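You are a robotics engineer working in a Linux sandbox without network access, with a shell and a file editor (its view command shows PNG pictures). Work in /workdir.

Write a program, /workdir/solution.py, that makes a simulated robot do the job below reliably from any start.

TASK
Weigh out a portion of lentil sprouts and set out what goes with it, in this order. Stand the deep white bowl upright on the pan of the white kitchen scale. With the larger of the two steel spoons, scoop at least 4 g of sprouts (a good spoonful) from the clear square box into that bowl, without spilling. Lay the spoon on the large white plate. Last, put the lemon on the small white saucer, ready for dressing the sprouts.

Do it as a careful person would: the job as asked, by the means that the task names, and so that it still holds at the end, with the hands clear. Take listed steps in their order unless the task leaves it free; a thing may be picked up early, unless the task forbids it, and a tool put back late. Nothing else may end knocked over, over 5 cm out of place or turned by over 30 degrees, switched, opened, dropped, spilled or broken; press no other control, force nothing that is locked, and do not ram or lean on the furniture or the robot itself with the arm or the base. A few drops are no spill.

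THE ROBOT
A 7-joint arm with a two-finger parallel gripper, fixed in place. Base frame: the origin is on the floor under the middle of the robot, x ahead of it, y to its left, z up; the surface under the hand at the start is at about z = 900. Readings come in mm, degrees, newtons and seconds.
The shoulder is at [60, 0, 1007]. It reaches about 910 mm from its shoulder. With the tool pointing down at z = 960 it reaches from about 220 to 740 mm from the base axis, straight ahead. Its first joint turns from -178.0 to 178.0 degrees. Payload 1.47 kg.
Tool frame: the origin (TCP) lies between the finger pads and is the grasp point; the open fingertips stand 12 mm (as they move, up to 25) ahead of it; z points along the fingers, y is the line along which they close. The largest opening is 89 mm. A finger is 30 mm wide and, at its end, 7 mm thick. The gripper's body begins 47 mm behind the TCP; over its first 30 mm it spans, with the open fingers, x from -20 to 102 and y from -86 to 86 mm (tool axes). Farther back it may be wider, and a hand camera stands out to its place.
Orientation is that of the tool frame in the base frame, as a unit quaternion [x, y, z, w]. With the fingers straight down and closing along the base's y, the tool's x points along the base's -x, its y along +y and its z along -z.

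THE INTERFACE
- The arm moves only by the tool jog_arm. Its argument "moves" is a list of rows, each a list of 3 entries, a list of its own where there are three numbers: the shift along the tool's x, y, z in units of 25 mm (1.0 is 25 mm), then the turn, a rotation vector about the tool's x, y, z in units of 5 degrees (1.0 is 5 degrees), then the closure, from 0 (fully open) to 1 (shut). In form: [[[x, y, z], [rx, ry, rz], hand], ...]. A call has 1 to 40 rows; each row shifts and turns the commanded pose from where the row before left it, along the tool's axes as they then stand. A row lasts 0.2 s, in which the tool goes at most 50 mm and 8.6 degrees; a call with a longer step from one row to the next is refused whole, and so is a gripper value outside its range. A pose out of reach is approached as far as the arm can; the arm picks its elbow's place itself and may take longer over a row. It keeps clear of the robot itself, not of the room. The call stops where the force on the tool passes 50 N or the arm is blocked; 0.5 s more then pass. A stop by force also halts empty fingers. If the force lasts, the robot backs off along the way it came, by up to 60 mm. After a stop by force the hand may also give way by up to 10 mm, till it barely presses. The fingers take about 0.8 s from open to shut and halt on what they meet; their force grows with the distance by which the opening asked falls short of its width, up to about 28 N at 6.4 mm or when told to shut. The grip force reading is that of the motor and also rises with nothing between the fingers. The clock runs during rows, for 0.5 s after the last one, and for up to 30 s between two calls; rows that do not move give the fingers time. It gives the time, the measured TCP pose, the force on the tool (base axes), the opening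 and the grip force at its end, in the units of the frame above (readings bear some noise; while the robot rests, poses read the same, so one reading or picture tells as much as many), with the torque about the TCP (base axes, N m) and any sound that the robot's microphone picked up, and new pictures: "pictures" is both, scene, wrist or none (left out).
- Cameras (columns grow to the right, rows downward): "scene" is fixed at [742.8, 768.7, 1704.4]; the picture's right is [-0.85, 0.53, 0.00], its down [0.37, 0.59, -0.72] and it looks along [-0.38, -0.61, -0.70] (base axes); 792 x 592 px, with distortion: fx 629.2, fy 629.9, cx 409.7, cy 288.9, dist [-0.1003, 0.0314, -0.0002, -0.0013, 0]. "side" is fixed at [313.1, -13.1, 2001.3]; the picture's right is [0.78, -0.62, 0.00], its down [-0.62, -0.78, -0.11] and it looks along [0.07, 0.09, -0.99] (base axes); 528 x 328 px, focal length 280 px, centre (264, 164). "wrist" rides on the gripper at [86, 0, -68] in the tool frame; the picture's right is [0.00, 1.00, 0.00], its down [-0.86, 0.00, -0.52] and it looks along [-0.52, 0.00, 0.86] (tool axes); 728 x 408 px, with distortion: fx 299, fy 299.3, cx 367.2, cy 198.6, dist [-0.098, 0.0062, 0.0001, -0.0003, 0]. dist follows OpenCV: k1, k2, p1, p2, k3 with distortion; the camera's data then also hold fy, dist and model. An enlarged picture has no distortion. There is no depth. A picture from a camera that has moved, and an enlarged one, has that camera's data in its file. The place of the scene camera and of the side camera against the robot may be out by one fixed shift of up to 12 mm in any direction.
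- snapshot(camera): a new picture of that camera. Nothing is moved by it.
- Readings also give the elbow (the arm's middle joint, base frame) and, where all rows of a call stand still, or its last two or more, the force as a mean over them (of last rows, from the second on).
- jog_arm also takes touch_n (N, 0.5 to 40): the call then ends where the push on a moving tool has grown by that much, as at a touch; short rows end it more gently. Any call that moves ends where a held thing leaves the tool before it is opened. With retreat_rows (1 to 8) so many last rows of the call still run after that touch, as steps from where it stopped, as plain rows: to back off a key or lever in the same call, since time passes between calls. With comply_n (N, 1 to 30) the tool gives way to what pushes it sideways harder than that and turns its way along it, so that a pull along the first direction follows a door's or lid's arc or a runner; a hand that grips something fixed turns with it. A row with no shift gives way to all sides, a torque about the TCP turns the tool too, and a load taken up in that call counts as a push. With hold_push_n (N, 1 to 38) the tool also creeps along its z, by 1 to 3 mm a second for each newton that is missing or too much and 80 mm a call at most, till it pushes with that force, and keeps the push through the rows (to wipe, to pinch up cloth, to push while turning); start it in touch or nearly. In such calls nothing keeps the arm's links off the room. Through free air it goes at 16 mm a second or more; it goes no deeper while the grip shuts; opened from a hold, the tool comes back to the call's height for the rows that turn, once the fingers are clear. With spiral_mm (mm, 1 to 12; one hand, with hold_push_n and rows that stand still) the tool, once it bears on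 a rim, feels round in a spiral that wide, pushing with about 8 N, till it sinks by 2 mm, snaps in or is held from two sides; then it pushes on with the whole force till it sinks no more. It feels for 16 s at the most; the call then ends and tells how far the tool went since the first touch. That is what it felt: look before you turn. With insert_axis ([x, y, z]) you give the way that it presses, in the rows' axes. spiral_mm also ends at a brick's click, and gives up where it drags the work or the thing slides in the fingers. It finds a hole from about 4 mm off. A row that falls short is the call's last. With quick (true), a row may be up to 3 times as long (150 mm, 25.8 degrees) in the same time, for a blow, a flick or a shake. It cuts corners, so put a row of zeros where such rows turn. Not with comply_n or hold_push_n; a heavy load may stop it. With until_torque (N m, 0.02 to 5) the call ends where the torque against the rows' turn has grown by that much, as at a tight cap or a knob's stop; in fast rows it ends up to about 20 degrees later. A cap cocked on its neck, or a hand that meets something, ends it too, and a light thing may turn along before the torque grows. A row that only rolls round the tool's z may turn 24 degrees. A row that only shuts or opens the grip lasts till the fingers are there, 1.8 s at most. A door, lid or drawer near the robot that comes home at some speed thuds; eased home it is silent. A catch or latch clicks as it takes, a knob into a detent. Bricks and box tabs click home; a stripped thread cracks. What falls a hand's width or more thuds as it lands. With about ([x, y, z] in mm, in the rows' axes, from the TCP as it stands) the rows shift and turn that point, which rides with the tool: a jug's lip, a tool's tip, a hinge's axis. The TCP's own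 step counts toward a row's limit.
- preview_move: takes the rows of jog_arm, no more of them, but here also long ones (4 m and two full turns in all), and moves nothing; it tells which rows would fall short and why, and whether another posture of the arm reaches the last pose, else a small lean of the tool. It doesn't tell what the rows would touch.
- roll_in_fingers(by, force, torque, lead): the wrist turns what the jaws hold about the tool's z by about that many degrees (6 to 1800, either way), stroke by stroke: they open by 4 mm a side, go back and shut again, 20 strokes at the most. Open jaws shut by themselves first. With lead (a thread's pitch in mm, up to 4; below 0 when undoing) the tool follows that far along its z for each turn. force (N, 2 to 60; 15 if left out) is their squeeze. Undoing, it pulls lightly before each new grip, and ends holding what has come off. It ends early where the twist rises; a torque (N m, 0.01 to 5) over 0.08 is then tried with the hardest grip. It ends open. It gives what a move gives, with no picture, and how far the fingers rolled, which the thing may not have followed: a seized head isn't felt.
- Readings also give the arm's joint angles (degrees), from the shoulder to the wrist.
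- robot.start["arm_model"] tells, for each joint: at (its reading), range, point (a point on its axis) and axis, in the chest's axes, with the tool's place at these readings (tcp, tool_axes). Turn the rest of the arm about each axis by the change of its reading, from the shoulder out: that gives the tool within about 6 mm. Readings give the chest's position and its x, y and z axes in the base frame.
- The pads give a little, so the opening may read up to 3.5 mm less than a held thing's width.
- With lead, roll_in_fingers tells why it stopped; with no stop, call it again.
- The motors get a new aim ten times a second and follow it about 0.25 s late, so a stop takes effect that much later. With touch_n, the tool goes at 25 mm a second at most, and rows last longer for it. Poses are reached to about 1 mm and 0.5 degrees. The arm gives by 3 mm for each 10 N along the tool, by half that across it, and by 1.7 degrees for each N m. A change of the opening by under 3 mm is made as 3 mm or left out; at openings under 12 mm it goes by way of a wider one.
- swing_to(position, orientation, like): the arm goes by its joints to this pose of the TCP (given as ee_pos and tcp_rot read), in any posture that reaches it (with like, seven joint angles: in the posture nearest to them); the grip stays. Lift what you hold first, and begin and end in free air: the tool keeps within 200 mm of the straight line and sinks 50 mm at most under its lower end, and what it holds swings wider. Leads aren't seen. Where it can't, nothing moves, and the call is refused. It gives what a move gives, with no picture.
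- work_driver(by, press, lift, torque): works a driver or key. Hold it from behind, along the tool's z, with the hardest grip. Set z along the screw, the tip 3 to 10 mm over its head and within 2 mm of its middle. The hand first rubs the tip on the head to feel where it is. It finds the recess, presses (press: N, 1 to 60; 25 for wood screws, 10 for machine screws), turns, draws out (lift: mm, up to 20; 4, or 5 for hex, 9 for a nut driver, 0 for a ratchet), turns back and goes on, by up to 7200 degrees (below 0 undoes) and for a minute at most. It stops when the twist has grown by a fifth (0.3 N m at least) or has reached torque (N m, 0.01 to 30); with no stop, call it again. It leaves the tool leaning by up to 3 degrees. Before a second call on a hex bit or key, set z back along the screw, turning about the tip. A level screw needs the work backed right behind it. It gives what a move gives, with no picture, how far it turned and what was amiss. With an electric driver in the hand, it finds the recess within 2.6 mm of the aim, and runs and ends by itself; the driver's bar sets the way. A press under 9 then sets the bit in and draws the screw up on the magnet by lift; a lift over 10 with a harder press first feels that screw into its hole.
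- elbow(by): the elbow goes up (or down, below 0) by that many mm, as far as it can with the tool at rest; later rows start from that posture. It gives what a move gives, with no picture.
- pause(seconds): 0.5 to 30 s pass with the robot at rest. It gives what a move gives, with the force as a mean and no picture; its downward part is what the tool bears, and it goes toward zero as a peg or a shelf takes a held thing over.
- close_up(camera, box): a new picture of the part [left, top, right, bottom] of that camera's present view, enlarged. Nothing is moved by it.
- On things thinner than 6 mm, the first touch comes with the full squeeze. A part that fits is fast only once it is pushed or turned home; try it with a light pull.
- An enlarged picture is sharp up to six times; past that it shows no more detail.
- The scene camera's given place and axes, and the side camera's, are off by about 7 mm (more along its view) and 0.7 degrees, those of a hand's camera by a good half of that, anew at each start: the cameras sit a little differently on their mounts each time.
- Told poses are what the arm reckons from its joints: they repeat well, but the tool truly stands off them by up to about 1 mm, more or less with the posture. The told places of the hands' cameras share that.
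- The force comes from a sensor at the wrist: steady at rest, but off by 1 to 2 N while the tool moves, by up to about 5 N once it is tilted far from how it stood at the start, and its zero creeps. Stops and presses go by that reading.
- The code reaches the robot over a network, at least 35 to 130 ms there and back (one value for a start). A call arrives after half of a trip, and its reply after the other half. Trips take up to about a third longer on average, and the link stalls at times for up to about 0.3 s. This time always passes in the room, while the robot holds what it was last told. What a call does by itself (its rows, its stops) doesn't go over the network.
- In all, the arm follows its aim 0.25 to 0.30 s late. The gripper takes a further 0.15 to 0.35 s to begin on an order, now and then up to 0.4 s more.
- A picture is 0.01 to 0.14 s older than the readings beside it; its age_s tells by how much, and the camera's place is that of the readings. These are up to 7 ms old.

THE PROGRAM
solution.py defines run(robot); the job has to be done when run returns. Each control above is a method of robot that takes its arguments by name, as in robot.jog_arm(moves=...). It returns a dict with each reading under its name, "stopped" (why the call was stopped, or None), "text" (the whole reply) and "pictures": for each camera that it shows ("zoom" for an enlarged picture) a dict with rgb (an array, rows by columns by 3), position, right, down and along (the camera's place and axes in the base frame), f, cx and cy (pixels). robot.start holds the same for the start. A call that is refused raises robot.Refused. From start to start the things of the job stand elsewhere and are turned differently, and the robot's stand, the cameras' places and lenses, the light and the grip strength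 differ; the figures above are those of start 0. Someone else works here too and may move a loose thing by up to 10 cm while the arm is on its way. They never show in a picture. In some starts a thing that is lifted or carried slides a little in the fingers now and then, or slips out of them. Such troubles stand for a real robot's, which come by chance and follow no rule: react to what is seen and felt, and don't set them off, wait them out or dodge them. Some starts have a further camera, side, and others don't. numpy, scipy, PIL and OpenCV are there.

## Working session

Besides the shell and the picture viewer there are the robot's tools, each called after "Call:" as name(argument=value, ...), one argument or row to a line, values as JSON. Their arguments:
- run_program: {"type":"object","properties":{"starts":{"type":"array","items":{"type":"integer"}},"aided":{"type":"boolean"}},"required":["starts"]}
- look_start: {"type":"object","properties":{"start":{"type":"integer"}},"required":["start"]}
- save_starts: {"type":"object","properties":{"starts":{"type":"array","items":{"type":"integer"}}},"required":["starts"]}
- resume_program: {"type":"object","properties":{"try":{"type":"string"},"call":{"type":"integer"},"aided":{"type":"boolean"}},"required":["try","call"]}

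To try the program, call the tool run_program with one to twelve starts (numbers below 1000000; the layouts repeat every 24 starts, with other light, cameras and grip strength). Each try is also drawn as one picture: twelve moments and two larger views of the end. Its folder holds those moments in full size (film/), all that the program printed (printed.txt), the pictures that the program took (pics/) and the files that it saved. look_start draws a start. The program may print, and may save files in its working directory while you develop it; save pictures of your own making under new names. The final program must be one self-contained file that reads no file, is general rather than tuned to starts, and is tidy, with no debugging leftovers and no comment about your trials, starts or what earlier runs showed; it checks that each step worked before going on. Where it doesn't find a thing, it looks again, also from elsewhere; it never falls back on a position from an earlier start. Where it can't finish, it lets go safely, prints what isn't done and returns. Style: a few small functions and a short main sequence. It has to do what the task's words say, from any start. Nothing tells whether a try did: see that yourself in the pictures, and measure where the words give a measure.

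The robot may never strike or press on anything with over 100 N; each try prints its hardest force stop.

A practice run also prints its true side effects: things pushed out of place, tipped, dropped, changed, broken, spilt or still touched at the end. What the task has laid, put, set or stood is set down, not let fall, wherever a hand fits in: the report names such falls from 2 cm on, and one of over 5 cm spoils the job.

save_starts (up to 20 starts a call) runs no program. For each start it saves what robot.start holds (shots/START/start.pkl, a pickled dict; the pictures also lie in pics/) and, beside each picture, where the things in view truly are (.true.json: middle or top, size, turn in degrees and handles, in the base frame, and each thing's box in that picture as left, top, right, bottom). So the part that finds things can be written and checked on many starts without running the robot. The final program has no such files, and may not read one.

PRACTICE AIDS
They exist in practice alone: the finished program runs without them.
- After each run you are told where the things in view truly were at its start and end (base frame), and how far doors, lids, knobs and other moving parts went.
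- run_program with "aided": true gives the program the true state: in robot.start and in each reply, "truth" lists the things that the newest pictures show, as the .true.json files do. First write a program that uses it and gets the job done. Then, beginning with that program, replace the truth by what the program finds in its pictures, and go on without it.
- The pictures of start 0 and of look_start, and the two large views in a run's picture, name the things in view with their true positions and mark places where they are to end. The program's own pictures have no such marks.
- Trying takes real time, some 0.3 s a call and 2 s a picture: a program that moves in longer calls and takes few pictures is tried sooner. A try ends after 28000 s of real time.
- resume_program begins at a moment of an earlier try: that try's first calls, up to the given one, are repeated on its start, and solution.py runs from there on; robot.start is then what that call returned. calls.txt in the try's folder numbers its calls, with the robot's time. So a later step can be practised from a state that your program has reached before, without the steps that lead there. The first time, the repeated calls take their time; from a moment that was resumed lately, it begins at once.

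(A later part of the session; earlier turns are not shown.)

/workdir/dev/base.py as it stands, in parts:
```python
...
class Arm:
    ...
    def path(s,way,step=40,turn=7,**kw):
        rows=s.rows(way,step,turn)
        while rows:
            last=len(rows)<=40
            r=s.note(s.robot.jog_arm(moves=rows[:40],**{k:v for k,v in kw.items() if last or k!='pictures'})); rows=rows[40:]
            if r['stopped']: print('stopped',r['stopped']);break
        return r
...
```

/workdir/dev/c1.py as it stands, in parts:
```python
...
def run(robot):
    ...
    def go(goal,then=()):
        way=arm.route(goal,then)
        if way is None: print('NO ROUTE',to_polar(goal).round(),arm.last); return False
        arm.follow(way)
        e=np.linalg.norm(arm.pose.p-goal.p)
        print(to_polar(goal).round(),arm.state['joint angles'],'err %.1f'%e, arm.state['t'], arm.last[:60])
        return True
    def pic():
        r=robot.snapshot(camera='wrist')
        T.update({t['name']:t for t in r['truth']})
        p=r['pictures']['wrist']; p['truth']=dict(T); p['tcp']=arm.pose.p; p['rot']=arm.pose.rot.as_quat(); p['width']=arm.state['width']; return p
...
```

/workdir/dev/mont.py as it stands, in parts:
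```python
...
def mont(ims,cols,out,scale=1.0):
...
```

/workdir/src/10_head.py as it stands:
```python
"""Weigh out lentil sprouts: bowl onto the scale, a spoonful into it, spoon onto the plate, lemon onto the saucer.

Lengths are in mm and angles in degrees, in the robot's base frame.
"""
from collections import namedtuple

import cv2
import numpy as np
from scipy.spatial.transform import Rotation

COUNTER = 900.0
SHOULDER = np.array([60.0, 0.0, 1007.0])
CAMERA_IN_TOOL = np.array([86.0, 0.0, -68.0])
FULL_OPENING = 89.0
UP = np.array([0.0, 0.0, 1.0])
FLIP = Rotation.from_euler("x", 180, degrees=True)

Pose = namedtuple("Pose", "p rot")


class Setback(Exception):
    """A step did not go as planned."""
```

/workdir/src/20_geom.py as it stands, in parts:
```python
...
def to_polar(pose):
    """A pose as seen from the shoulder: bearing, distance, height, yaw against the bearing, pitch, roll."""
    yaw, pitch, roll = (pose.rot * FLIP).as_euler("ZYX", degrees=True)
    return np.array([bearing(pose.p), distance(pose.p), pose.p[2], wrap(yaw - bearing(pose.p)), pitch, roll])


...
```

```bash
cd /workdir; python3 - <<'E'
s=open('dev/c1.py').read()
s=s.replace("r=robot.snapshot(camera='wrist')","r=robot.jog_arm(moves=[[[0,0,0],[0,0,0],0]],pictures='wrist'); arm.state=r")
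s=s.replace("        print(to_polar(goal).round(),arm.state['joint angles'],'err %.1f'%e, arm.state['t'], arm.last[:60])","        if then or e>6: print(to_polar(goal).round(),arm.state['joint angles'],'err %.1f'%e, arm.state['t'], arm.last[:60])")
open('dev/c1.py','w').write(s)
E
cat src/10_head.py src/20_geom.py src/30_arm.py dev/c1.py > solution.py
```

```text
(no output)
```

Call:
run_program(
  starts=[48,50,51,52,53,54,55,57,58,59],
  aided=true,
)

```text
start 48: the program ran to its end; ended at 48 s after 50 calls; force stops 0; side effects: none; picture: runs/011_start48/film.png
truly, at the start (base frame, mm): cereal bowl middle [369.0, -221.0, 934.0], turned -104.0 degrees; kitchen scale pan top [643.0, -182.0, 918.0], turned -90.0 degrees; spoon middle [370.0, 30.0, 909.0], turned 0.0 degrees; sprout box middle [570.0, 50.0, 933.0], turned -90.0 degrees; side plate middle [391.0, 477.0, 910.0], turned -77.0 degrees; lemon middle [406.0, -50.0, 928.0], turned -163.0 degrees; saucer middle [557.0, 246.0, 909.0], turned -105.0 degrees; kitchen scale tare button middle [539.0, -237.0, 919.0], slid to -0.0 (shut 0.0, open 2.0); kitchen scale middle [625.0, -182.0, 909.0], turned -90.0 degrees
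truly, at the end (base frame, mm): cereal bowl middle [369.0, -221.0, 934.0], turned -104.0 degrees; kitchen scale pan top [643.0, -182.0, 918.0], turned -90.0 degrees; spoon middle [370.0, 30.0, 909.0], turned 0.0 degrees; sprout box middle [570.0, 50.0, 933.0], turned -90.0 degrees; side plate middle [391.0, 477.0, 910.0], turned -77.0 degrees; lemon middle [406.0, -50.0, 928.0], turned -163.0 degrees; saucer middle [557.0, 246.0, 909.0], turned -105.0 degrees; kitchen scale tare button middle [539.0, -237.0, 919.0], slid to -0.0 (shut 0.0, open 2.0); kitchen scale middle [625.0, -182.0, 909.0], turned -90.0 degrees
truly, parts that move: kitchen scale tare button slides from 0 (shut) to 2 (open) mm: -0 at the start, -0 to -0 on the way, -0 at the end; dial turns from 0 (shut) to 355 (open) degrees: 0 at the start, 0 to 0 on the way, 0 at the end; kettle switch turns from 0 (shut) to 14 (open) degrees: 0 at the start, 0 to 0 on the way, 0 at the end; kettle lid turns from 0 (shut) to 82 (open) degrees: -0 at the start, -0 to -0 on the way, -0 at the end
spoon 30 162.15698626078188
[   6.  281. 1041.   -6.  -30.    0.] [1.2, -69.2, 6.0, 162.5, 3.6, 56.6, 3.4] err 0.3 42.7 every row is in reach

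start 50: the program ran to its end; ended at 49 s after 50 calls; force stops 0; side effects: none; picture: runs/011_start50/film.png
truly, at the start (base frame, mm): cereal bowl middle [491.0, 206.0, 934.0], turned 135.0 degrees; kitchen scale pan top [654.0, 397.0, 918.0], turned -45.0 degrees; spoon middle [219.0, 460.0, 909.0], turned -14.0 degrees; sprout box middle [438.0, 509.0, 933.0], turned -45.0 degrees; side plate middle [25.0, 638.0, 910.0], turned -155.0 degrees; lemon middle [396.0, 297.0, 928.0], turned 45.0 degrees; saucer middle [332.0, 727.0, 909.0], turned -138.0 degrees; kitchen scale tare button middle [619.0, 285.0, 919.0], slid to -0.0 (shut 0.0, open 2.0); kitchen scale middle [641.0, 384.0, 909.0], turned -45.0 degrees
truly, at the end (base frame, mm): cereal bowl middle [491.0, 206.0, 934.0], turned 135.0 degrees; kitchen scale pan top [654.0, 397.0, 918.0], turned -45.0 degrees; spoon middle [219.0, 460.0, 909.0], turned -14.0 degrees; sprout box middle [438.0, 509.0, 933.0], turned -45.0 degrees; side plate middle [25.0, 638.0, 910.0], turned -155.0 degrees; lemon middle [396.0, 297.0, 928.0], turned 45.0 degrees; saucer middle [332.0, 727.0, 909.0], turned -138.0 degrees
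truly, parts that move: kitchen scale tare button slides from 0 (shut) to 2 (open) mm: -0 at the start, -0 to -0 on the way, -0 at the end; dial turns from 0 (shut) to 355 (open) degrees: 0 at the start, 0 to 0 on the way, 0 at the end; kettle switch turns from 0 (shut) to 14 (open) degrees: 0 at the start, 0 to 0 on the way, 0 at the end
spoon 30 438.3835686200136
[  75.  485. 1041.  -89.  -30.    0.] [38.3, 5.9, 52.5, 103.4, -33.7, 82.8, 112.2] err 0.5 43.8 every row is in reach

start 51: the program ran to its end; ended at 59 s after 51 calls; force stops 0; side effects: none; picture: runs/011_start51/film.png
truly, at the start (base frame, mm): cereal bowl middle [154.0, -297.0, 934.0], turned -47.0 degrees; kitchen scale pan top [397.0, -513.0, 918.0], turned -135.0 degrees; spoon middle [392.0, -107.0, 909.0], turned 170.0 degrees; sprout box middle [509.0, -297.0, 933.0], turned -135.0 degrees; side plate middle [540.0, 30.0, 910.0], turned -38.0 degrees; lemon middle [297.0, -255.0, 928.0], turned -45.0 degrees; saucer middle [776.0, -37.0, 909.0], turned 41.0 degrees; kitchen scale tare button middle [284.0, -478.0, 919.0], slid to -0.0 (shut 0.0, open 2.0); kitchen scale middle [384.0, -500.0, 909.0], turned -135.0 degrees
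truly, at the end (base frame, mm): cereal bowl middle [154.0, -297.0, 934.0], turned -47.0 degrees; kitchen scale pan top [397.0, -513.0, 918.0], turned -135.0 degrees; spoon middle [392.0, -107.0, 909.0], turned 170.0 degrees; sprout box middle [509.0, -297.0, 933.0], turned -135.0 degrees; side plate middle [540.0, 30.0, 910.0], turned -38.0 degrees; lemon middle [297.0, -255.0, 928.0], turned -45.0 degrees; saucer middle [776.0, -37.0, 909.0], turned 41.0 degrees; kitchen scale tare button middle [284.0, -478.0, 919.0], slid to -0.0 (shut 0.0, open 2.0); kitchen scale middle [384.0, -500.0, 909.0], turned -135.0 degrees
truly, parts that move: kitchen scale tare button slides from 0 (shut) to 2 (open) mm: -0 at the start, -0 to -0 on the way, -0 at the end; dial turns from 0 (shut) to 355 (open) degrees: 0 at the start, 0 to 0 on the way, 0 at the end; kettle switch turns from 0 (shut) to 14 (open) degrees: 0 at the start, 0 to 0 on the way, 0 at the end
spoon 30 437.8926569825794
[ -17.  379. 1041. -173.  -30.   -0.] [-137.2, -72.5, 65.6, 90.9, 41.7, 130.9, 118.1] err 1.2 53.8 every row is in reach

start 52: the program ran to its end; ended at 54 s after 50 calls; force stops 0; side effects: none; picture: runs/011_start52/film.png
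truly, at the start (base frame, mm): cereal bowl middle [419.0, 184.0, 934.0], turned 136.0 degrees; kitchen scale pan top [583.0, 397.0, 918.0], turned -45.0 degrees; spoon middle [194.0, 371.0, 909.0], turned -148.0 degrees; sprout box middle [367.0, 509.0, 933.0], turned -45.0 degrees; side plate middle [22.0, 537.0, 910.0], turned 138.0 degrees; lemon middle [330.0, 320.0, 928.0], turned -120.0 degrees; saucer middle [197.0, 684.0, 909.0], turned -149.0 degrees; kitchen scale tare button middle [549.0, 284.0, 919.0], slid to -0.0 (shut 0.0, open 2.0)
truly, at the end (base frame, mm): cereal bowl middle [419.0, 184.0, 934.0], turned 136.0 degrees; kitchen scale pan top [583.0, 397.0, 918.0], turned -45.0 degrees; spoon middle [194.0, 371.0, 909.0], turned -148.0 degrees; sprout box middle [367.0, 509.0, 933.0], turned -45.0 degrees; side plate middle [22.0, 537.0, 910.0], turned 138.0 degrees; lemon middle [330.0, 320.0, 928.0], turned -120.0 degrees; saucer middle [197.0, 684.0, 909.0], turned -149.0 degrees; kitchen scale middle [570.0, 384.0, 909.0], turned -45.0 degrees
truly, parts that move: kitchen scale tare button slides from 0 (shut) to 2 (open) mm: -0 at the start, -0 to -0 on the way, -0 at the end; dial turns from 0 (shut) to 355 (open) degrees: 0 at the start, 0 to 0 on the way, 0 at the end; kettle switch turns from 0 (shut) to 14 (open) degrees: 0 at the start, 0 to 0 on the way, 0 at the end; kettle lid turns from 0 (shut) to 82 (open) degrees: -0 at the start, -0 to -0 on the way, -0 at the end
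spoon 30 457.71883938984223
[  68.  419. 1041.  144.  -30.   -0.] [63.4, 10.2, -4.6, 92.1, 14.1, 104.4, -153.2] err 0.8 48.8 every row is in reach

start 53: the program ran to its end; ended at 48 s after 50 calls; force stops 0; side effects: none; picture: runs/011_start53/film.png
truly, at the start (base frame, mm): cereal bowl middle [385.0, -142.0, 934.0], turned 84.0 degrees; kitchen scale pan top [643.0, -82.0, 918.0], turned -90.0 degrees; spoon middle [289.0, 131.0, 909.0], turned -91.0 degrees; sprout box middle [570.0, 150.0, 933.0], turned -90.0 degrees; side plate middle [367.0, 422.0, 910.0], turned -118.0 degrees; lemon middle [391.0, 65.0, 928.0], turned -33.0 degrees; saucer middle [662.0, 397.0, 909.0], turned 74.0 degrees
truly, at the end (base frame, mm): cereal bowl middle [385.0, -142.0, 934.0], turned 84.0 degrees; kitchen scale pan top [643.0, -82.0, 918.0], turned -90.0 degrees; spoon middle [289.0, 131.0, 909.0], turned -91.0 degrees; sprout box middle [570.0, 150.0, 933.0], turned -90.0 degrees; side plate middle [367.0, 422.0, 910.0], turned -118.0 degrees; lemon middle [391.0, 65.0, 928.0], turned -33.0 degrees; saucer middle [662.0, 397.0, 909.0], turned 74.0 degrees; kitchen scale tare button middle [539.0, -137.0, 919.0], slid to -0.0 (shut 0.0, open 2.0)
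truly, parts that move: kitchen scale tare button slides from 0 (shut) to 2 (open) mm: -0 at the start, -0 to -0 on the way, -0 at the end; kettle switch turns from 0 (shut) to 14 (open) degrees: 0 at the start, 0 to 0 on the way, 0 at the end; dial turns from 0 (shut) to 355 (open) degrees: 0 at the start, 0 to 0 on the way, 0 at the end; kettle lid turns from 0 (shut) to 82 (open) degrees: -0 at the start, -0 to -0 on the way, -0 at the end
spoon 30 315.68557588010066
[  35.  281. 1041. -126.  -30.    0.] [-12.5, -36.6, 49.6, 126.6, 0.8, 94.4, 118.5] err 1.0 43.0 every row is in reach

start 54: the program ran to its end; ended at 50 s after 50 calls; force stops 0; side effects: none; picture: runs/011_start54/film.png
truly, at the start (base frame, mm): cereal bowl middle [440.0, -201.0, 934.0], turned -149.0 degrees; kitchen scale pan top [643.0, -32.0, 918.0], turned -90.0 degrees; spoon middle [315.0, 163.0, 909.0], turned -98.0 degrees; sprout box middle [570.0, 200.0, 933.0], turned -90.0 degrees; side plate middle [365.0, 527.0, 910.0], turned -171.0 degrees; lemon middle [414.0, 59.0, 928.0], turned 76.0 degrees; saucer middle [579.0, 535.0, 909.0], turned 168.0 degrees
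truly, at the end (base frame, mm): cereal bowl middle [440.0, -201.0, 934.0], turned -149.0 degrees; kitchen scale pan top [643.0, -32.0, 918.0], turned -90.0 degrees; spoon middle [315.0, 163.0, 909.0], turned -98.0 degrees; sprout box middle [570.0, 200.0, 933.0], turned -90.0 degrees; side plate middle [365.0, 527.0, 910.0], turned -171.0 degrees; lemon middle [414.0, 59.0, 928.0], turned 76.0 degrees; saucer middle [579.0, 535.0, 909.0], turned 168.0 degrees; kitchen scale tare button middle [539.0, -87.0, 919.0], slid to -0.0 (shut 0.0, open 2.0); kitchen scale middle [625.0, -32.0, 909.0], turned -90.0 degrees
truly, parts that move: kitchen scale tare button slides from 0 (shut) to 2 (open) mm: -0 at the start, -0 to -0 on the way, -0 at the end; kettle switch turns from 0 (shut) to 14 (open) degrees: 0 at the start, 0 to 0 on the way, 0 at the end; dial turns from 0 (shut) to 355 (open) degrees: 0 at the start, 0 to 0 on the way, 0 at the end
spoon 30 361.83719841112145
[  37.  323. 1041. -135.  -30.   -0.] [-26.5, -27.9, 62.7, 116.4, 1.0, 96.6, 127.1] err 0.7 44.9 every row is in reach

start 55: the program ran to its end; ended at 48 s after 50 calls; force stops 0; side effects: none; picture: runs/011_start55/film.png
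truly, at the start (base frame, mm): cereal bowl middle [496.0, 156.0, 934.0], turned 134.0 degrees; kitchen scale pan top [619.0, 361.0, 918.0], turned -45.0 degrees; spoon middle [276.0, 318.0, 909.0], turned 45.0 degrees; sprout box middle [403.0, 474.0, 933.0], turned -45.0 degrees; side plate middle [135.0, 452.0, 910.0], turned -42.0 degrees; lemon middle [319.0, 237.0, 928.0], turned 108.0 degrees; saucer middle [211.0, 669.0, 909.0], turned 131.0 degrees; kitchen scale tare button middle [584.0, 249.0, 919.0], slid to -0.0 (shut 0.0, open 2.0)
truly, at the end (base frame, mm): cereal bowl middle [496.0, 156.0, 934.0], turned 134.0 degrees; kitchen scale pan top [619.0, 361.0, 918.0], turned -45.0 degrees; spoon middle [276.0, 318.0, 909.0], turned 45.0 degrees; sprout box middle [403.0, 474.0, 933.0], turned -45.0 degrees; side plate middle [135.0, 452.0, 910.0], turned -42.0 degrees; lemon middle [319.0, 237.0, 928.0], turned 108.0 degrees; saucer middle [211.0, 669.0, 909.0], turned 131.0 degrees; kitchen scale tare button middle [584.0, 249.0, 919.0], slid to -0.0 (shut 0.0, open 2.0); kitchen scale middle [606.0, 349.0, 909.0], turned -45.0 degrees
truly, parts that move: kitchen scale tare button slides from 0 (shut) to 2 (open) mm: -0 at the start, -0 to -0 on the way, -0 at the end; dial turns from 0 (shut) to 355 (open) degrees: 0 at the start, 0 to 0 on the way, 0 at the end; kettle switch turns from 0 (shut) to 14 (open) degrees: 0 at the start, 0 to 0 on the way, 0 at the end; kettle lid turns from 0 (shut) to 82 (open) degrees: -0 at the start, -0 to -0 on the way, -0 at the end
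spoon 30 225.96439959502203
[  57.  355. 1041.  -12.  -30.    0.] [24.0, -55.5, 29.6, 153.1, 29.5, 49.7, -10.0] err 0.8 42.5 every row is in reach

start 57: the program ran to its end; ended at 52 s after 50 calls; force stops 0; side effects: none; picture: runs/011_start57/film.png
truly, at the start (base frame, mm): cereal bowl middle [380.0, 156.0, 934.0], turned 62.0 degrees; kitchen scale pan top [583.0, 397.0, 918.0], turned -45.0 degrees; spoon middle [226.0, 360.0, 909.0], turned -150.0 degrees; sprout box middle [368.0, 509.0, 933.0], turned -45.0 degrees; side plate middle [85.0, 509.0, 910.0], turned -45.0 degrees; lemon middle [325.0, 297.0, 928.0], turned 45.0 degrees; saucer middle [185.0, 693.0, 909.0], turned 144.0 degrees; kitchen scale middle [571.0, 384.0, 909.0], turned -45.0 degrees; kitchen scale tare button middle [549.0, 284.0, 919.0], slid to -0.0 (shut 0.0, open 2.0)
truly, at the end (base frame, mm): cereal bowl middle [380.0, 156.0, 934.0], turned 62.0 degrees; kitchen scale pan top [583.0, 397.0, 918.0], turned -45.0 degrees; spoon middle [226.0, 360.0, 909.0], turned -150.0 degrees; sprout box middle [368.0, 509.0, 933.0], turned -45.0 degrees; side plate middle [85.0, 509.0, 910.0], turned -45.0 degrees; lemon middle [325.0, 297.0, 928.0], turned 45.0 degrees; saucer middle [185.0, 693.0, 909.0], turned 144.0 degrees; kitchen scale middle [571.0, 384.0, 909.0], turned -45.0 degrees
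truly, parts that move: kitchen scale tare button slides from 0 (shut) to 2 (open) mm: -0 at the start, -0 to -0 on the way, -0 at the end; dial turns from 0 (shut) to 355 (open) degrees: 0 at the start, 0 to 0 on the way, 0 at the end; kettle switch turns from 0 (shut) to 14 (open) degrees: 0 at the start, 0 to 0 on the way, 0 at the end; kettle lid turns from 0 (shut) to 82 (open) degrees: -0 at the start, -0 to -0 on the way, -0 at the end
spoon 30 462.8472491684601
[  63.  422. 1041.  147.  -30.   -0.] [63.1, 12.0, -9.1, 89.8, 14.1, 105.8, -155.9] err 1.4 46.6 every row is in reach

start 58: the program ran to its end; ended at 54 s after 50 calls; force stops 0; side effects: none; picture: runs/011_start58/film.png
truly, at the start (base frame, mm): cereal bowl middle [501.0, 104.0, 934.0], turned 169.0 degrees; kitchen scale pan top [654.0, 326.0, 918.0], turned -45.0 degrees; spoon middle [261.0, 393.0, 909.0], turned -42.0 degrees; sprout box middle [438.0, 439.0, 933.0], turned -45.0 degrees; side plate middle [-6.0, 570.0, 910.0], turned 119.0 degrees; lemon middle [308.0, 192.0, 928.0], turned -57.0 degrees; saucer middle [268.0, 656.0, 909.0], turned 138.0 degrees; kitchen scale tare button middle [619.0, 214.0, 919.0], slid to -0.0 (shut 0.0, open 2.0); kitchen scale middle [641.0, 314.0, 909.0], turned -45.0 degrees
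truly, at the end (base frame, mm): cereal bowl middle [501.0, 104.0, 934.0], turned 169.0 degrees; kitchen scale pan top [654.0, 326.0, 918.0], turned -45.0 degrees; spoon middle [261.0, 393.0, 909.0], turned -42.0 degrees; sprout box middle [438.0, 439.0, 933.0], turned -45.0 degrees; side plate middle [-6.0, 570.0, 910.0], turned 119.0 degrees; lemon middle [308.0, 192.0, 928.0], turned -57.0 degrees; saucer middle [268.0, 656.0, 909.0], turned 138.0 degrees; bottle cap middle [276.0, 832.0, 1086.0], turned -25.0 degrees; oil bottle middle [276.0, 832.0, 996.0], turned -25.0 degrees; kitchen scale middle [641.0, 314.0, 909.0], turned -45.0 degrees
truly, parts that move: kitchen scale tare button slides from 0 (shut) to 2 (open) mm: -0 at the start, -0 to -0 on the way, -0 at the end; dial turns from 0 (shut) to 355 (open) degrees: 0 at the start, 0 to 0 on the way, 0 at the end; kettle switch turns from 0 (shut) to 14 (open) degrees: 0 at the start, 0 to 0 on the way, 0 at the end
spoon 30 439.583259800696
[  67.  450. 1041. -109.  -30.    0.] [41.3, 7.3, 41.8, 99.5, -29.1, 93.7, 128.8] err 1.0 46.6 every row is in reach

start 59: the program ran to its end; ended at 39 s after 43 calls; force stops 0; side effects: none; picture: runs/011_start59/film.png
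truly, at the start (base frame, mm): cereal bowl middle [404.0, -239.0, 934.0], turned -80.0 degrees; kitchen scale pan top [643.0, -182.0, 918.0], turned -90.0 degrees; spoon middle [356.0, 83.0, 909.0], turned -9.0 degrees; sprout box middle [570.0, 50.0, 933.0], turned -90.0 degrees; side plate middle [337.0, 387.0, 910.0], turned -13.0 degrees; lemon middle [405.0, -51.0, 928.0], turned -84.0 degrees; saucer middle [567.0, 284.0, 909.0], turned -96.0 degrees; kitchen scale tare button middle [539.0, -237.0, 919.0], slid to -0.0 (shut 0.0, open 2.0); kitchen scale middle [625.0, -182.0, 909.0], turned -90.0 degrees
truly, at the end (base frame, mm): cereal bowl middle [404.0, -239.0, 934.0], turned -80.0 degrees; kitchen scale pan top [643.0, -182.0, 918.0], turned -90.0 degrees; spoon middle [356.0, 83.0, 909.0], turned -9.0 degrees; sprout box middle [570.0, 50.0, 933.0], turned -90.0 degrees; side plate middle [337.0, 387.0, 910.0], turned -13.0 degrees; lemon middle [405.0, -51.0, 928.0], turned -84.0 degrees; saucer middle [567.0, 284.0, 909.0], turned -96.0 degrees; kitchen scale tare button middle [539.0, -237.0, 919.0], slid to -0.0 (shut 0.0, open 2.0); kitchen scale middle [625.0, -182.0, 909.0], turned -90.0 degrees; sponge middle [550.0, -545.0, 916.0]
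truly, parts that move: kitchen scale tare button slides from 0 (shut) to 2 (open) mm: -0 at the start, -0 to -0 on the way, -0 at the end; dial turns from 0 (shut) to 355 (open) degrees: 0 at the start, 0 to 0 on the way, 0 at the end; kettle switch turns from 0 (shut) to 14 (open) degrees: 0 at the start, 0 to 0 on the way, 0 at the end; kettle lid turns from 0 (shut) to 82 (open) degrees: -0 at the start, -0 to -0 on the way, -0 at the end
NO ROUTE [  -8.  295. 1109.    0.  -18.    0.] would fall short: row 1, 2, 3, 4 (row 1: the arm would meet the robot's body; short by 29.0 mm and 5.0 degrees; another posture of the arm reaches the last pose)
spoon 30 173.12196361208433
NO ROUTE [  18.  280. 1041.  -27.  -30.   -0.] would fall short: row 1, 2, 3, 4, 5, 6, 7, 8 (row 1: the arm would meet the robot's body; short by 39.0 mm and 3.0 degrees; another posture of the arm reaches the last pose)
spoon 22 206.52520518567457
NO ROUTE [  18.  284. 1041.  -27.  -22.   -0.] would fall short: row 1, 2, 3, 4, 5, 6, 7, 8 (row 1: the arm would meet the robot's body; short by 36.0 mm and 3.0 degrees; another posture of the arm reaches the last pose)
spoon 14 240.54334626551477
NO ROUTE [  18.  287. 1040.  -27.  -14.   -0.] would fall short: row 1, 2, 3, 4, 5, 6, 7, 8 (row 1: the arm would meet the robot's body; short by 29.0 mm and 2.0 degrees; another posture of the arm reaches the last pose)
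```

```bash
cd /workdir && ls && ls src dev runs && cat src/10_head.py src/20_geom.py src/30_arm.py dev/c1.py
```

```text
dev
pics
runs
shots
solution.py
src
start0
dev:
base.py
c1.py
e1.py
e2.py
e3.py
e4.py
e5.py
k1.py
kin.py
m.png
m1.png
mm.py
mont.py
tab.py

runs:
003_start0
004_start0
005_start0
006_start0
007_start20
008_start22
009_start22
010_start1
010_start8
011_start48
011_start50
011_start51
011_start52
011_start53
011_start54
011_start55
011_start57
011_start58
011_start59

src:
10_head.py
20_geom.py
30_arm.py
"""Weigh out lentil sprouts: bowl onto the scale, a spoonful into it, spoon onto the plate, lemon onto the saucer.

Lengths are in mm and angles in degrees, in the robot's base frame.
"""
from collections import namedtuple

import cv2
import numpy as np
from scipy.spatial.transform import Rotation

COUNTER = 900.0
SHOULDER = np.array([60.0, 0.0, 1007.0])
CAMERA_IN_TOOL = np.array([86.0, 0.0, -68.0])
FULL_OPENING = 89.0
UP = np.array([0.0, 0.0, 1.0])
FLIP = Rotation.from_euler("x", 180, degrees=True)

Pose = namedtuple("Pose", "p rot")


class Setback(Exception):
    """A step did not go as planned."""


# ---------------------------------------------------------------- geometry

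def wrap(angle):
    return (angle + 180.0) % 360.0 - 180.0


def heading(yaw):
    return np.array([np.cos(np.radians(yaw)), np.sin(np.radians(yaw)), 0.0])


def at(xy, z):
    return np.array([xy[0], xy[1], z], float)


def bearing(point, origin=SHOULDER):
    return np.degrees(np.arctan2(point[1] - origin[1], point[0] - origin[0]))


def distance(point, origin=SHOULDER):
    return np.hypot(point[0] - origin[0], point[1] - origin[1])


def turned(yaw, pitch=0.0, roll=0.0):
    return Rotation.from_euler("ZYX", [yaw, pitch, roll], degrees=True)


def hand_rot(yaw, lean=0.0, roll=0.0):
    """Fingers down with the camera toward yaw; lean swings the fingertips that way."""
    return turned(yaw, -lean, roll) * FLIP


def shifted(pose, shift):
    return Pose(pose.p + shift, pose.rot)


def to_polar(pose):
    """A pose as seen from the shoulder: bearing, distance, height, yaw against the bearing, pitch, roll."""
    yaw, pitch, roll = (pose.rot * FLIP).as_euler("ZYX", degrees=True)
    return np.array([bearing(pose.p), distance(pose.p), pose.p[2], wrap(yaw - bearing(pose.p)), pitch, roll])


def from_polar(q):
    return Pose(at(SHOULDER + q[1] * heading(q[0]), q[2]), turned(q[0] + q[3], q[4], q[5]) * FLIP)


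def stretch(pose):
    """About how far the wrist is from the shoulder in this pose; the arm manages 140 to 640."""
    along = pose.rot.apply(UP)
    out = heading(bearing(pose.p))
    side = out - (out @ along) * along
    return np.linalg.norm(pose.p - 247 * along - 76 * side / np.linalg.norm(side) - SHOULDER)


# ---------------------------------------------------------------- the arm

class Arm:
    """Moves the tool through poses given in the base frame and keeps the newest readings."""

    def __init__(self, robot):
        self.robot = robot
        self.state = robot.start
        self.closure = 0.0

    @property
    def pose(self):
        return Pose(np.array(self.state["ee_pos"], float), Rotation.from_quat(self.state["tcp_rot"]))

    def rows(self, way, step, turn):
        rows, (p, rot) = [], self.pose
        for goal in way:
            shift, spin = goal.p - p, np.degrees((rot.inv() * goal.rot).as_rotvec())
            count = max(1, int(np.ceil(max(np.linalg.norm(shift) / step, np.linalg.norm(spin) / turn))))
            for _ in range(count):
                rows.append([list(rot.inv().apply(shift) / count / 25), list(spin / count / 5), self.closure])
                rot = rot * Rotation.from_rotvec(np.radians(spin) / count)
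            p = goal.p
        return rows

    def can_follow(self, way):
        reply = self.robot.preview_move(moves=self.rows(way, 1000, 90))
        self.last = reply["text"]
        return "row" not in str(reply.get("would fall short") or "")

    def follow(self, way, step=45, turn=8, **options):
        rows = self.rows(way, step, turn)
        for first in range(0, len(rows), 40):
            self.state = self.robot.jog_arm(moves=rows[first:first + 40], **options)
            if self.state["stopped"]:
                print(self.state["stopped"]); break

    def route(self, goal, then=()):
        start, end = to_polar(self.pose), to_polar(goal)
        wrist = self.state["joint angles"][6]
        start[3] = wrap(start[3] + wrist) - wrist
        windings = [w for w in (end[3], end[3] - np.copysign(360, end[3])) if abs(w) < 205]
        for end[3] in windings:
            span = np.abs(end - start) / [8, 90, 90, 16, 16, 16]
            way = [from_polar(q) for q in np.linspace(start, end, int(span.max()) + 2)[1:]]
            if self.can_follow(way + list(then)):
                return way
        return None

    def set_opening(self, width):
        self.closure = float(np.clip(1 - width / FULL_OPENING, 0, 1))
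        self.follow([self.pose])

    def picture(self):
        return self.robot.snapshot(camera="wrist")["pictures"]["wrist"]


def viewpoint(target, height, yaw, lean):
    """The pose that shows a point of the counter well clear of the fingers, from the given height."""
    rot = hand_rot(yaw, lean)
    camera = at(target, COUNTER + height) - heading(yaw) * height * np.tan(np.radians(lean - 19))
    return Pose(camera - rot.apply(CAMERA_IN_TOOL), rot)


import pickle
def run(robot):
    arm=Arm(robot); T={t['name']:t for t in robot.start['truth']}; D={'survey':[],'truth0':dict(T)}
    def go(goal,then=()):
        way=arm.route(goal,then)
        if way is None: print('NO ROUTE',to_polar(goal).round(),arm.last); return False
        arm.follow(way)
        e=np.linalg.norm(arm.pose.p-goal.p)
        if then or e>6: print(to_polar(goal).round(),arm.state['joint angles'],'err %.1f'%e, arm.state['t'], arm.last[:60])
        return True
    def pic():
        r=robot.jog_arm(moves=[[[0,0,0],[0,0,0],0]],pictures='wrist'); arm.state=r
        T.update({t['name']:t for t in r['truth']})
        p=r['pictures']['wrist']; p['truth']=dict(T); p['tcp']=arm.pose.p; p['rot']=arm.pose.rot.as_quat(); p['width']=arm.state['width']; return p
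    a0=bearing(T['sprout box']['centre'])
    sg=1 if bearing(arm.pose.p)<a0 else -1
    for k in np.arange(-52.5,53,15)*sg:
        az=a0+k
        if go(viewpoint(SHOULDER+400*heading(az),380,az+90,19)): D['survey'].append(pic())
    for name in ('side plate','saucer','sprout box','kitchen scale pan','cereal bowl','lemon'):
        c=T[name].get('centre',T[name].get('top'))
        if go(viewpoint(c,300,bearing(c),np.interp(distance(c),[300,800],[15,42]))): D[name]=pic()
    s=T['spoon']; c=np.array(s['centre']); yaw=s['yaw']; D['spoon']=[]
    for lean in (30,22,14):
        rot=hand_rot(yaw,lean)
        g=Pose(at(c,902)+heading(yaw)*4-rot.apply([-15,0,25]),rot)
        h=shifted(g,UP*110-heading(yaw)*35)
        print('spoon',lean,stretch(g))
        if go(h,[g]):
            for k in (0,25,-25):
                arm.follow([shifted(h,heading(yaw+90)*k)]); D['spoon'].append(pic())
            break
    pickle.dump(D,open('data.pkl','wb'))
```

```bash
cd /workdir && cat dev/base.py dev/kin.py dev/mont.py dev/mm.py; cat shots/0/pics/000_scene.true.json | head -c 3000
```

```text
import numpy as np, cv2, pickle, time
from scipy.spatial.transform import Rotation as Rot

def hand(yaw, lean=0.0):
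    """tool x toward heading yaw, fingers down, leaning forward by lean"""
    return Rot.from_euler('z', yaw, degrees=True) * Rot.from_euler('y', -lean, degrees=True) * Rot.from_euler('x', 180, degrees=True)

class Arm:
    def __init__(s, robot):
        s.robot=robot; s.r=robot.start; s.grip=0.0; s.truth={}
        s.note(s.r)
    def note(s,r):
        if 'ee_pos' in r: s.r=r
        t=r.get('truth')
        if t:
            for x in (t['things'] if isinstance(t,dict) else t): s.truth[x['name']]=x
        return r
    @property
    def p(s): return np.array(s.r['ee_pos'],float)
    @property
    def R(s): return Rot.from_quat(s.r['tcp_rot'])
    def rows(s, way, step=40, turn=7):
        p,R=s.p,s.R; rows=[]
        for q,Q in way:
            q=np.array(q,float); Q=R if Q is None else Q
            rv=(R.inv()*Q).as_rotvec()
            n=max(1,int(np.ceil(max(np.linalg.norm(q-p)/step,np.degrees(np.linalg.norm(rv))/turn))))
            d=(q-p)/n
            for i in range(n):
                rows.append([list(R.inv().apply(d)/25),list(np.degrees(rv)/n/5),s.grip])
                R=R*Rot.from_rotvec(rv/n)
            p=q
        return rows
    def path(s,way,step=40,turn=7,**kw):
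        rows=s.rows(way,step,turn)
        while rows:
            last=len(rows)<=40
            r=s.note(s.robot.jog_arm(moves=rows[:40],**{k:v for k,v in kw.items() if last or k!='pictures'})); rows=rows[40:]
            if r['stopped']: print('stopped',r['stopped']);break
        return r
    def go(s,p,R=None,**kw): return s.path([(p,R)],**kw)
    def jaws(s,g,n=1):
        s.grip=g
        return s.note(s.robot.jog_arm(moves=[[[0,0,0],[0,0,0],g]]*n))
    def swing(s,p,R,like=None):
        kw={} if like is None else {'like':list(like)}
        return s.note(s.robot.swing_to(position=[float(v) for v in p],orientation=[float(v) for v in R.as_quat()],**kw))
    def show(s,tag=''):
        print(tag,s.r['t'],s.r['ee_pos'],np.round((s.R*Rot.from_euler('x',180,degrees=True)).as_euler('ZYX',degrees=True),1),s.r['joint angles'],'elb',s.r['elbow'],'F',s.r['force'],s.r['ft_torque'],'w',s.r['width'],s.r['grasp_force'],s.r['stopped'])

def project(pic, P):
    d=np.asarray(P,float)-pic['position']
    z=d@pic['along']; x=d@pic['right']/z; y=d@pic['down']/z
    if 'dist' in pic:
        k1,k2,p1,p2,k3=pic['dist']; r2=x*x+y*y; s=1+r2*(k1+r2*(k2+r2*k3))
        x,y=x*s+2*p1*x*y+p2*(r2+2*x*x), y*s+p1*(r2+2*y*y)+2*p2*x*y
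    return np.stack([pic['cx']+pic['f']*x,pic['cy']+pic.get('fy',pic['f'])*y],-1)
def zoom(robot,cam,pic,P,half):
    u,v=project(pic,P); H,W=pic['rgb'].shape[:2]
    return robot.close_up(camera=cam,box=[int(max(0,u-half)),int(max(0,v-half*H/W)),int(min(W,u+half)),int(min(H,v+half*H/W))])['pictures']['zoom']
def ray(pic,uv):
    uv=np.asarray(uv,float).reshape(-1,2)
    K=np.array([[pic['f'],0,pic['cx']],[0,pic.get('fy',pic['f']),pic['cy']],[0,0,1]])
    n=cv2.undistortPointsIter(uv[:,None],K,np.asarray(pic.get('dist',np.zeros(5)),float),None,None,(3,40,1e-6))[:,0]
    return n[:,:1]*pic['right']+n[:,1:]*pic['down']+pic['along']
def tri(pairs):
    A=np.zeros((3,3));b=np.zeros(3)
    for pic,uv in pairs:
        d=ray(pic,uv)[0];d/=np.linalg.norm(d);M=np.eye(3)-np.outer(d,d);A+=M;b+=M@pic['position']
    return np.linalg.solve(A,b)
def on_plane(pic,uv,val,ax=2):
    d=ray(pic,uv); return pic['position']+d*((val-pic['position'][ax])/d[:,ax:ax+1])
import numpy as np,pickle,json,glob,os
from scipy.spatial.transform import Rotation as Rot
from scipy.optimize import least_squares
M=pickle.load(open('/workdir/shots/0/start.pkl','rb'))['arm_model']
AT=np.radians(M['at']);PT=np.array(M['point']);AX=np.array(M['axis']);AX/=np.linalg.norm(AX,axis=1)[:,None];LIM=np.radians(M['range'])
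def fk(q):
    R=np.eye(3);t=np.zeros(3);pts=[];axs=[]
    for i in range(7):
        pts.append(R@PT[i]+t);axs.append(R@AX[i])
        r=Rot.from_rotvec(AX[i]*(q[i]-AT[i])).as_matrix()
        t=t+R@(PT[i]-r@PT[i]);R=R@r
    return R@M['tcp']+t+[0,0,1007],R@np.array(M['tool_axes']).T,np.array(pts)+[0,0,1007],np.array(axs)
def ik(p,R,q):
    q=np.array(q,float);lo=LIM[:,0].copy();lo[3]=np.radians(25)
    for it in range(60):
        P,Q,pts,axs=fk(q)
        e=np.r_[(p-P)/300,Rot.from_matrix(R.as_matrix()@Q.T).as_rotvec()]
        if np.abs(e).max()<1e-3:break
        J=np.vstack([np.cross(axs,P-pts).T/300,axs.T])
        d=J.T@np.linalg.solve(J@J.T+1e-3*np.eye(6),e)
        q=np.clip(q+d/max(1,np.abs(d).max()/0.3),lo,LIM[:,1])
    return q,np.abs(e).max()
def truth(s):
    T={}
    for f in glob.glob(f'/workdir/shots/{s}/pics/*.true.json'):
        for t in json.load(open(f))['things']: T[t['name']]=t
    return T
SH=np.array([60,0,1007.])
def stretch(p,R):
    z=R.apply([0,0,1]);o=(p-SH)*[1,1,0];u=o-(o@z)*z;u/=np.linalg.norm(u)
    return np.linalg.norm(p-247*z-76*u-SH)
import sys,cv2,numpy as np,pickle
def mont(ims,cols,out,scale=1.0):
    h=max(i.shape[0] for i in ims);w=max(i.shape[1] for i in ims)
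    rows=(len(ims)+cols-1)//cols
    M=np.zeros((rows*h,cols*w,3),np.uint8)
    for k,i in enumerate(ims):
        if i.ndim==2:i=np.dstack([i]*3)
        M[k//cols*h:k//cols*h+i.shape[0],k%cols*w:k%cols*w+i.shape[1]]=i
    if scale!=1: M=cv2.resize(M,None,fx=scale,fy=scale,interpolation=cv2.INTER_AREA)
    cv2.imwrite(out,M)
if __name__=='__main__':
    cam=sys.argv[1];ims=[]
    for s in sys.argv[4:]:
        im=pickle.load(open(f'shots/{s}/start.pkl','rb'))['pictures'][cam]['rgb'][:,:,::-1].copy()
        cv2.putText(im,s,(5,25),0,0.9,(0,0,255),2);ims.append(im)
    mont(ims,int(sys.argv[2]),'dev/m.png',float(sys.argv[3]))
import sys,cv2
sys.path.insert(0,'dev')
from mont import mont
ims=[]
for f in sys.argv[3:]:
    im=cv2.imread(f); cv2.putText(im,'/'.join(f.split('/')[1::2])[:-4],(5,18),0,0.55,(0,0,255),2); ims.append(im)
mont(ims,int(sys.argv[1]),'dev/m.png',float(sys.argv[2]))
{"time_s": 0.0, "things": [{"name": "cereal bowl", "centre": [369.0, -221.0, 934.0], "size": [150.0, 148.0, 68.0], "yaw": -104.0, "tilt": 0, "foot_top_z": [900.0, 968.0], "box": [271, 168, 347, 226]}, {"name": "kitchen scale pan", "top": [643.0, -182.0, 918.0], "size": [146.0, 140.0], "yaw": -90.0}, {"name": "spoon", "centre": [370.0, 30.0, 909.0], "size": [189.0, 39.0, 18.0], "yaw": 0.0, "tilt": 0, "foot_top_z": [900.0, 918.0], "handles": [[344.0, 30.0, 908.0]], "box": [322, 267, 416, 306]}, {"name": "sprout box", "centre": [570.0, 50.0, 933.0], "size": [176.0, 176.0, 66.0], "yaw": -90.0, "tilt": 0, "foot_top_z": [900.0, 966.0], "box": [209, 271, 328, 377]}, {"name": "side plate", "centre": [391.0, 477.0, 910.0], "size": [200.0, 197.0, 20.0], "yaw": -77.0, "tilt": 0, "foot_top_z": [900.0, 920.0], "box": [444, 415, 591, 549]}, {"name": "lemon", "centre": [406.0, -50.0, 928.0], "size": [84.0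, 58.0, 57.0], "yaw": -163.0, "tilt": 0, "foot_top_z": [900.0, 957.0], "box": [315, 240, 353, 277]}, {"name": "saucer", "centre": [557.0, 246.0, 909.0], "size": [150.0, 150.0, 19.0], "yaw": -105.0, "tilt": 0, "foot_top_z": [900.0, 919.0], "box": [281, 372, 382, 457]}, {"name": "kitchen scale tare button", "centre": [539.0, -237.0, 919.0], "handles": [[539.0, -237.0, 921.0]], "moves": "slides", "axis": [0.0, 0.0, -1.0], "now": -0.0, "shut_open": [0.0, 2.0], "box": [226, 229, 235, 236]}, {"name": "kitchen scale", "centre": [625.0, -182.0, 909.0], "size": [170.0, 220.0, 18.0], "yaw": -90.0, "tilt": 0, "foot_top_z": [900.0, 918.0], "box": [130, 224, 266, 314]}, {"name": "sponge", "centre": [550.0, -545.0, 916.0], "corners": [[599.0, -523.0, 903.0], [511.0, -508.0, 903.0], [501.0, -567.0, 917.0], [589.0, -582.0, 929.0]], "top_z": 932.0, "box": [157, 147, 204, 180]}]}
```

```bash
cd /workdir && cat > dev/load.py <<'E'
import pickle,glob,numpy as np,cv2,sys
sys.path.insert(0,'/workdir/dev')
from mont import mont
def runs():
    out={}
    for f in sorted(glob.glob('/workdir/runs/01[0-9]_start*/data.pkl')):
        out[int(f.split('start')[1].split('/')[0])]=f
    return out
def load(s): return pickle.load(open(runs()[s],'rb'))
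E
python3 - <<'E'
import sys; sys.path.insert(0,'dev')
from load import *
D=load(48)
print(D.keys(), {k:(v if k!='rgb' and k!='truth' else 0) for k,v in D['survey'][0].items()})
mont([p['rgb'][:,:,::-1] for p in D['survey']],2,'dev/m.png',1.0)
E
```

```text
dict_keys(['survey', 'truth0', 'side plate', 'saucer', 'sprout box', 'kitchen scale pan', 'cereal bowl', 'lemon', 'spoon']) {'position': array([ 333.4, -291.7, 1280.2]), 'right': array([ 6.840e-01, -7.295e-01, -2.000e-04]), 'down': array([-0.7137, -0.6693,  0.2063]), 'along': array([-0.1507, -0.141 , -0.9785]), 'f': 299.0, 'cx': 367.2, 'cy': 198.6, 'fy': 299.3, 'dist': array([-0.098 ,  0.0062,  0.0001, -0.0003,  0.    ]), 'model': 'radial', 'age_s': 0.05, 'rgb': 0, 'truth': 0, 'tcp': array([ 291.1, -331.8, 1187.8]), 'rot': array([ 0.91675847,  0.36290439,  0.15495917, -0.06198367]), 'width': 88.8}
```

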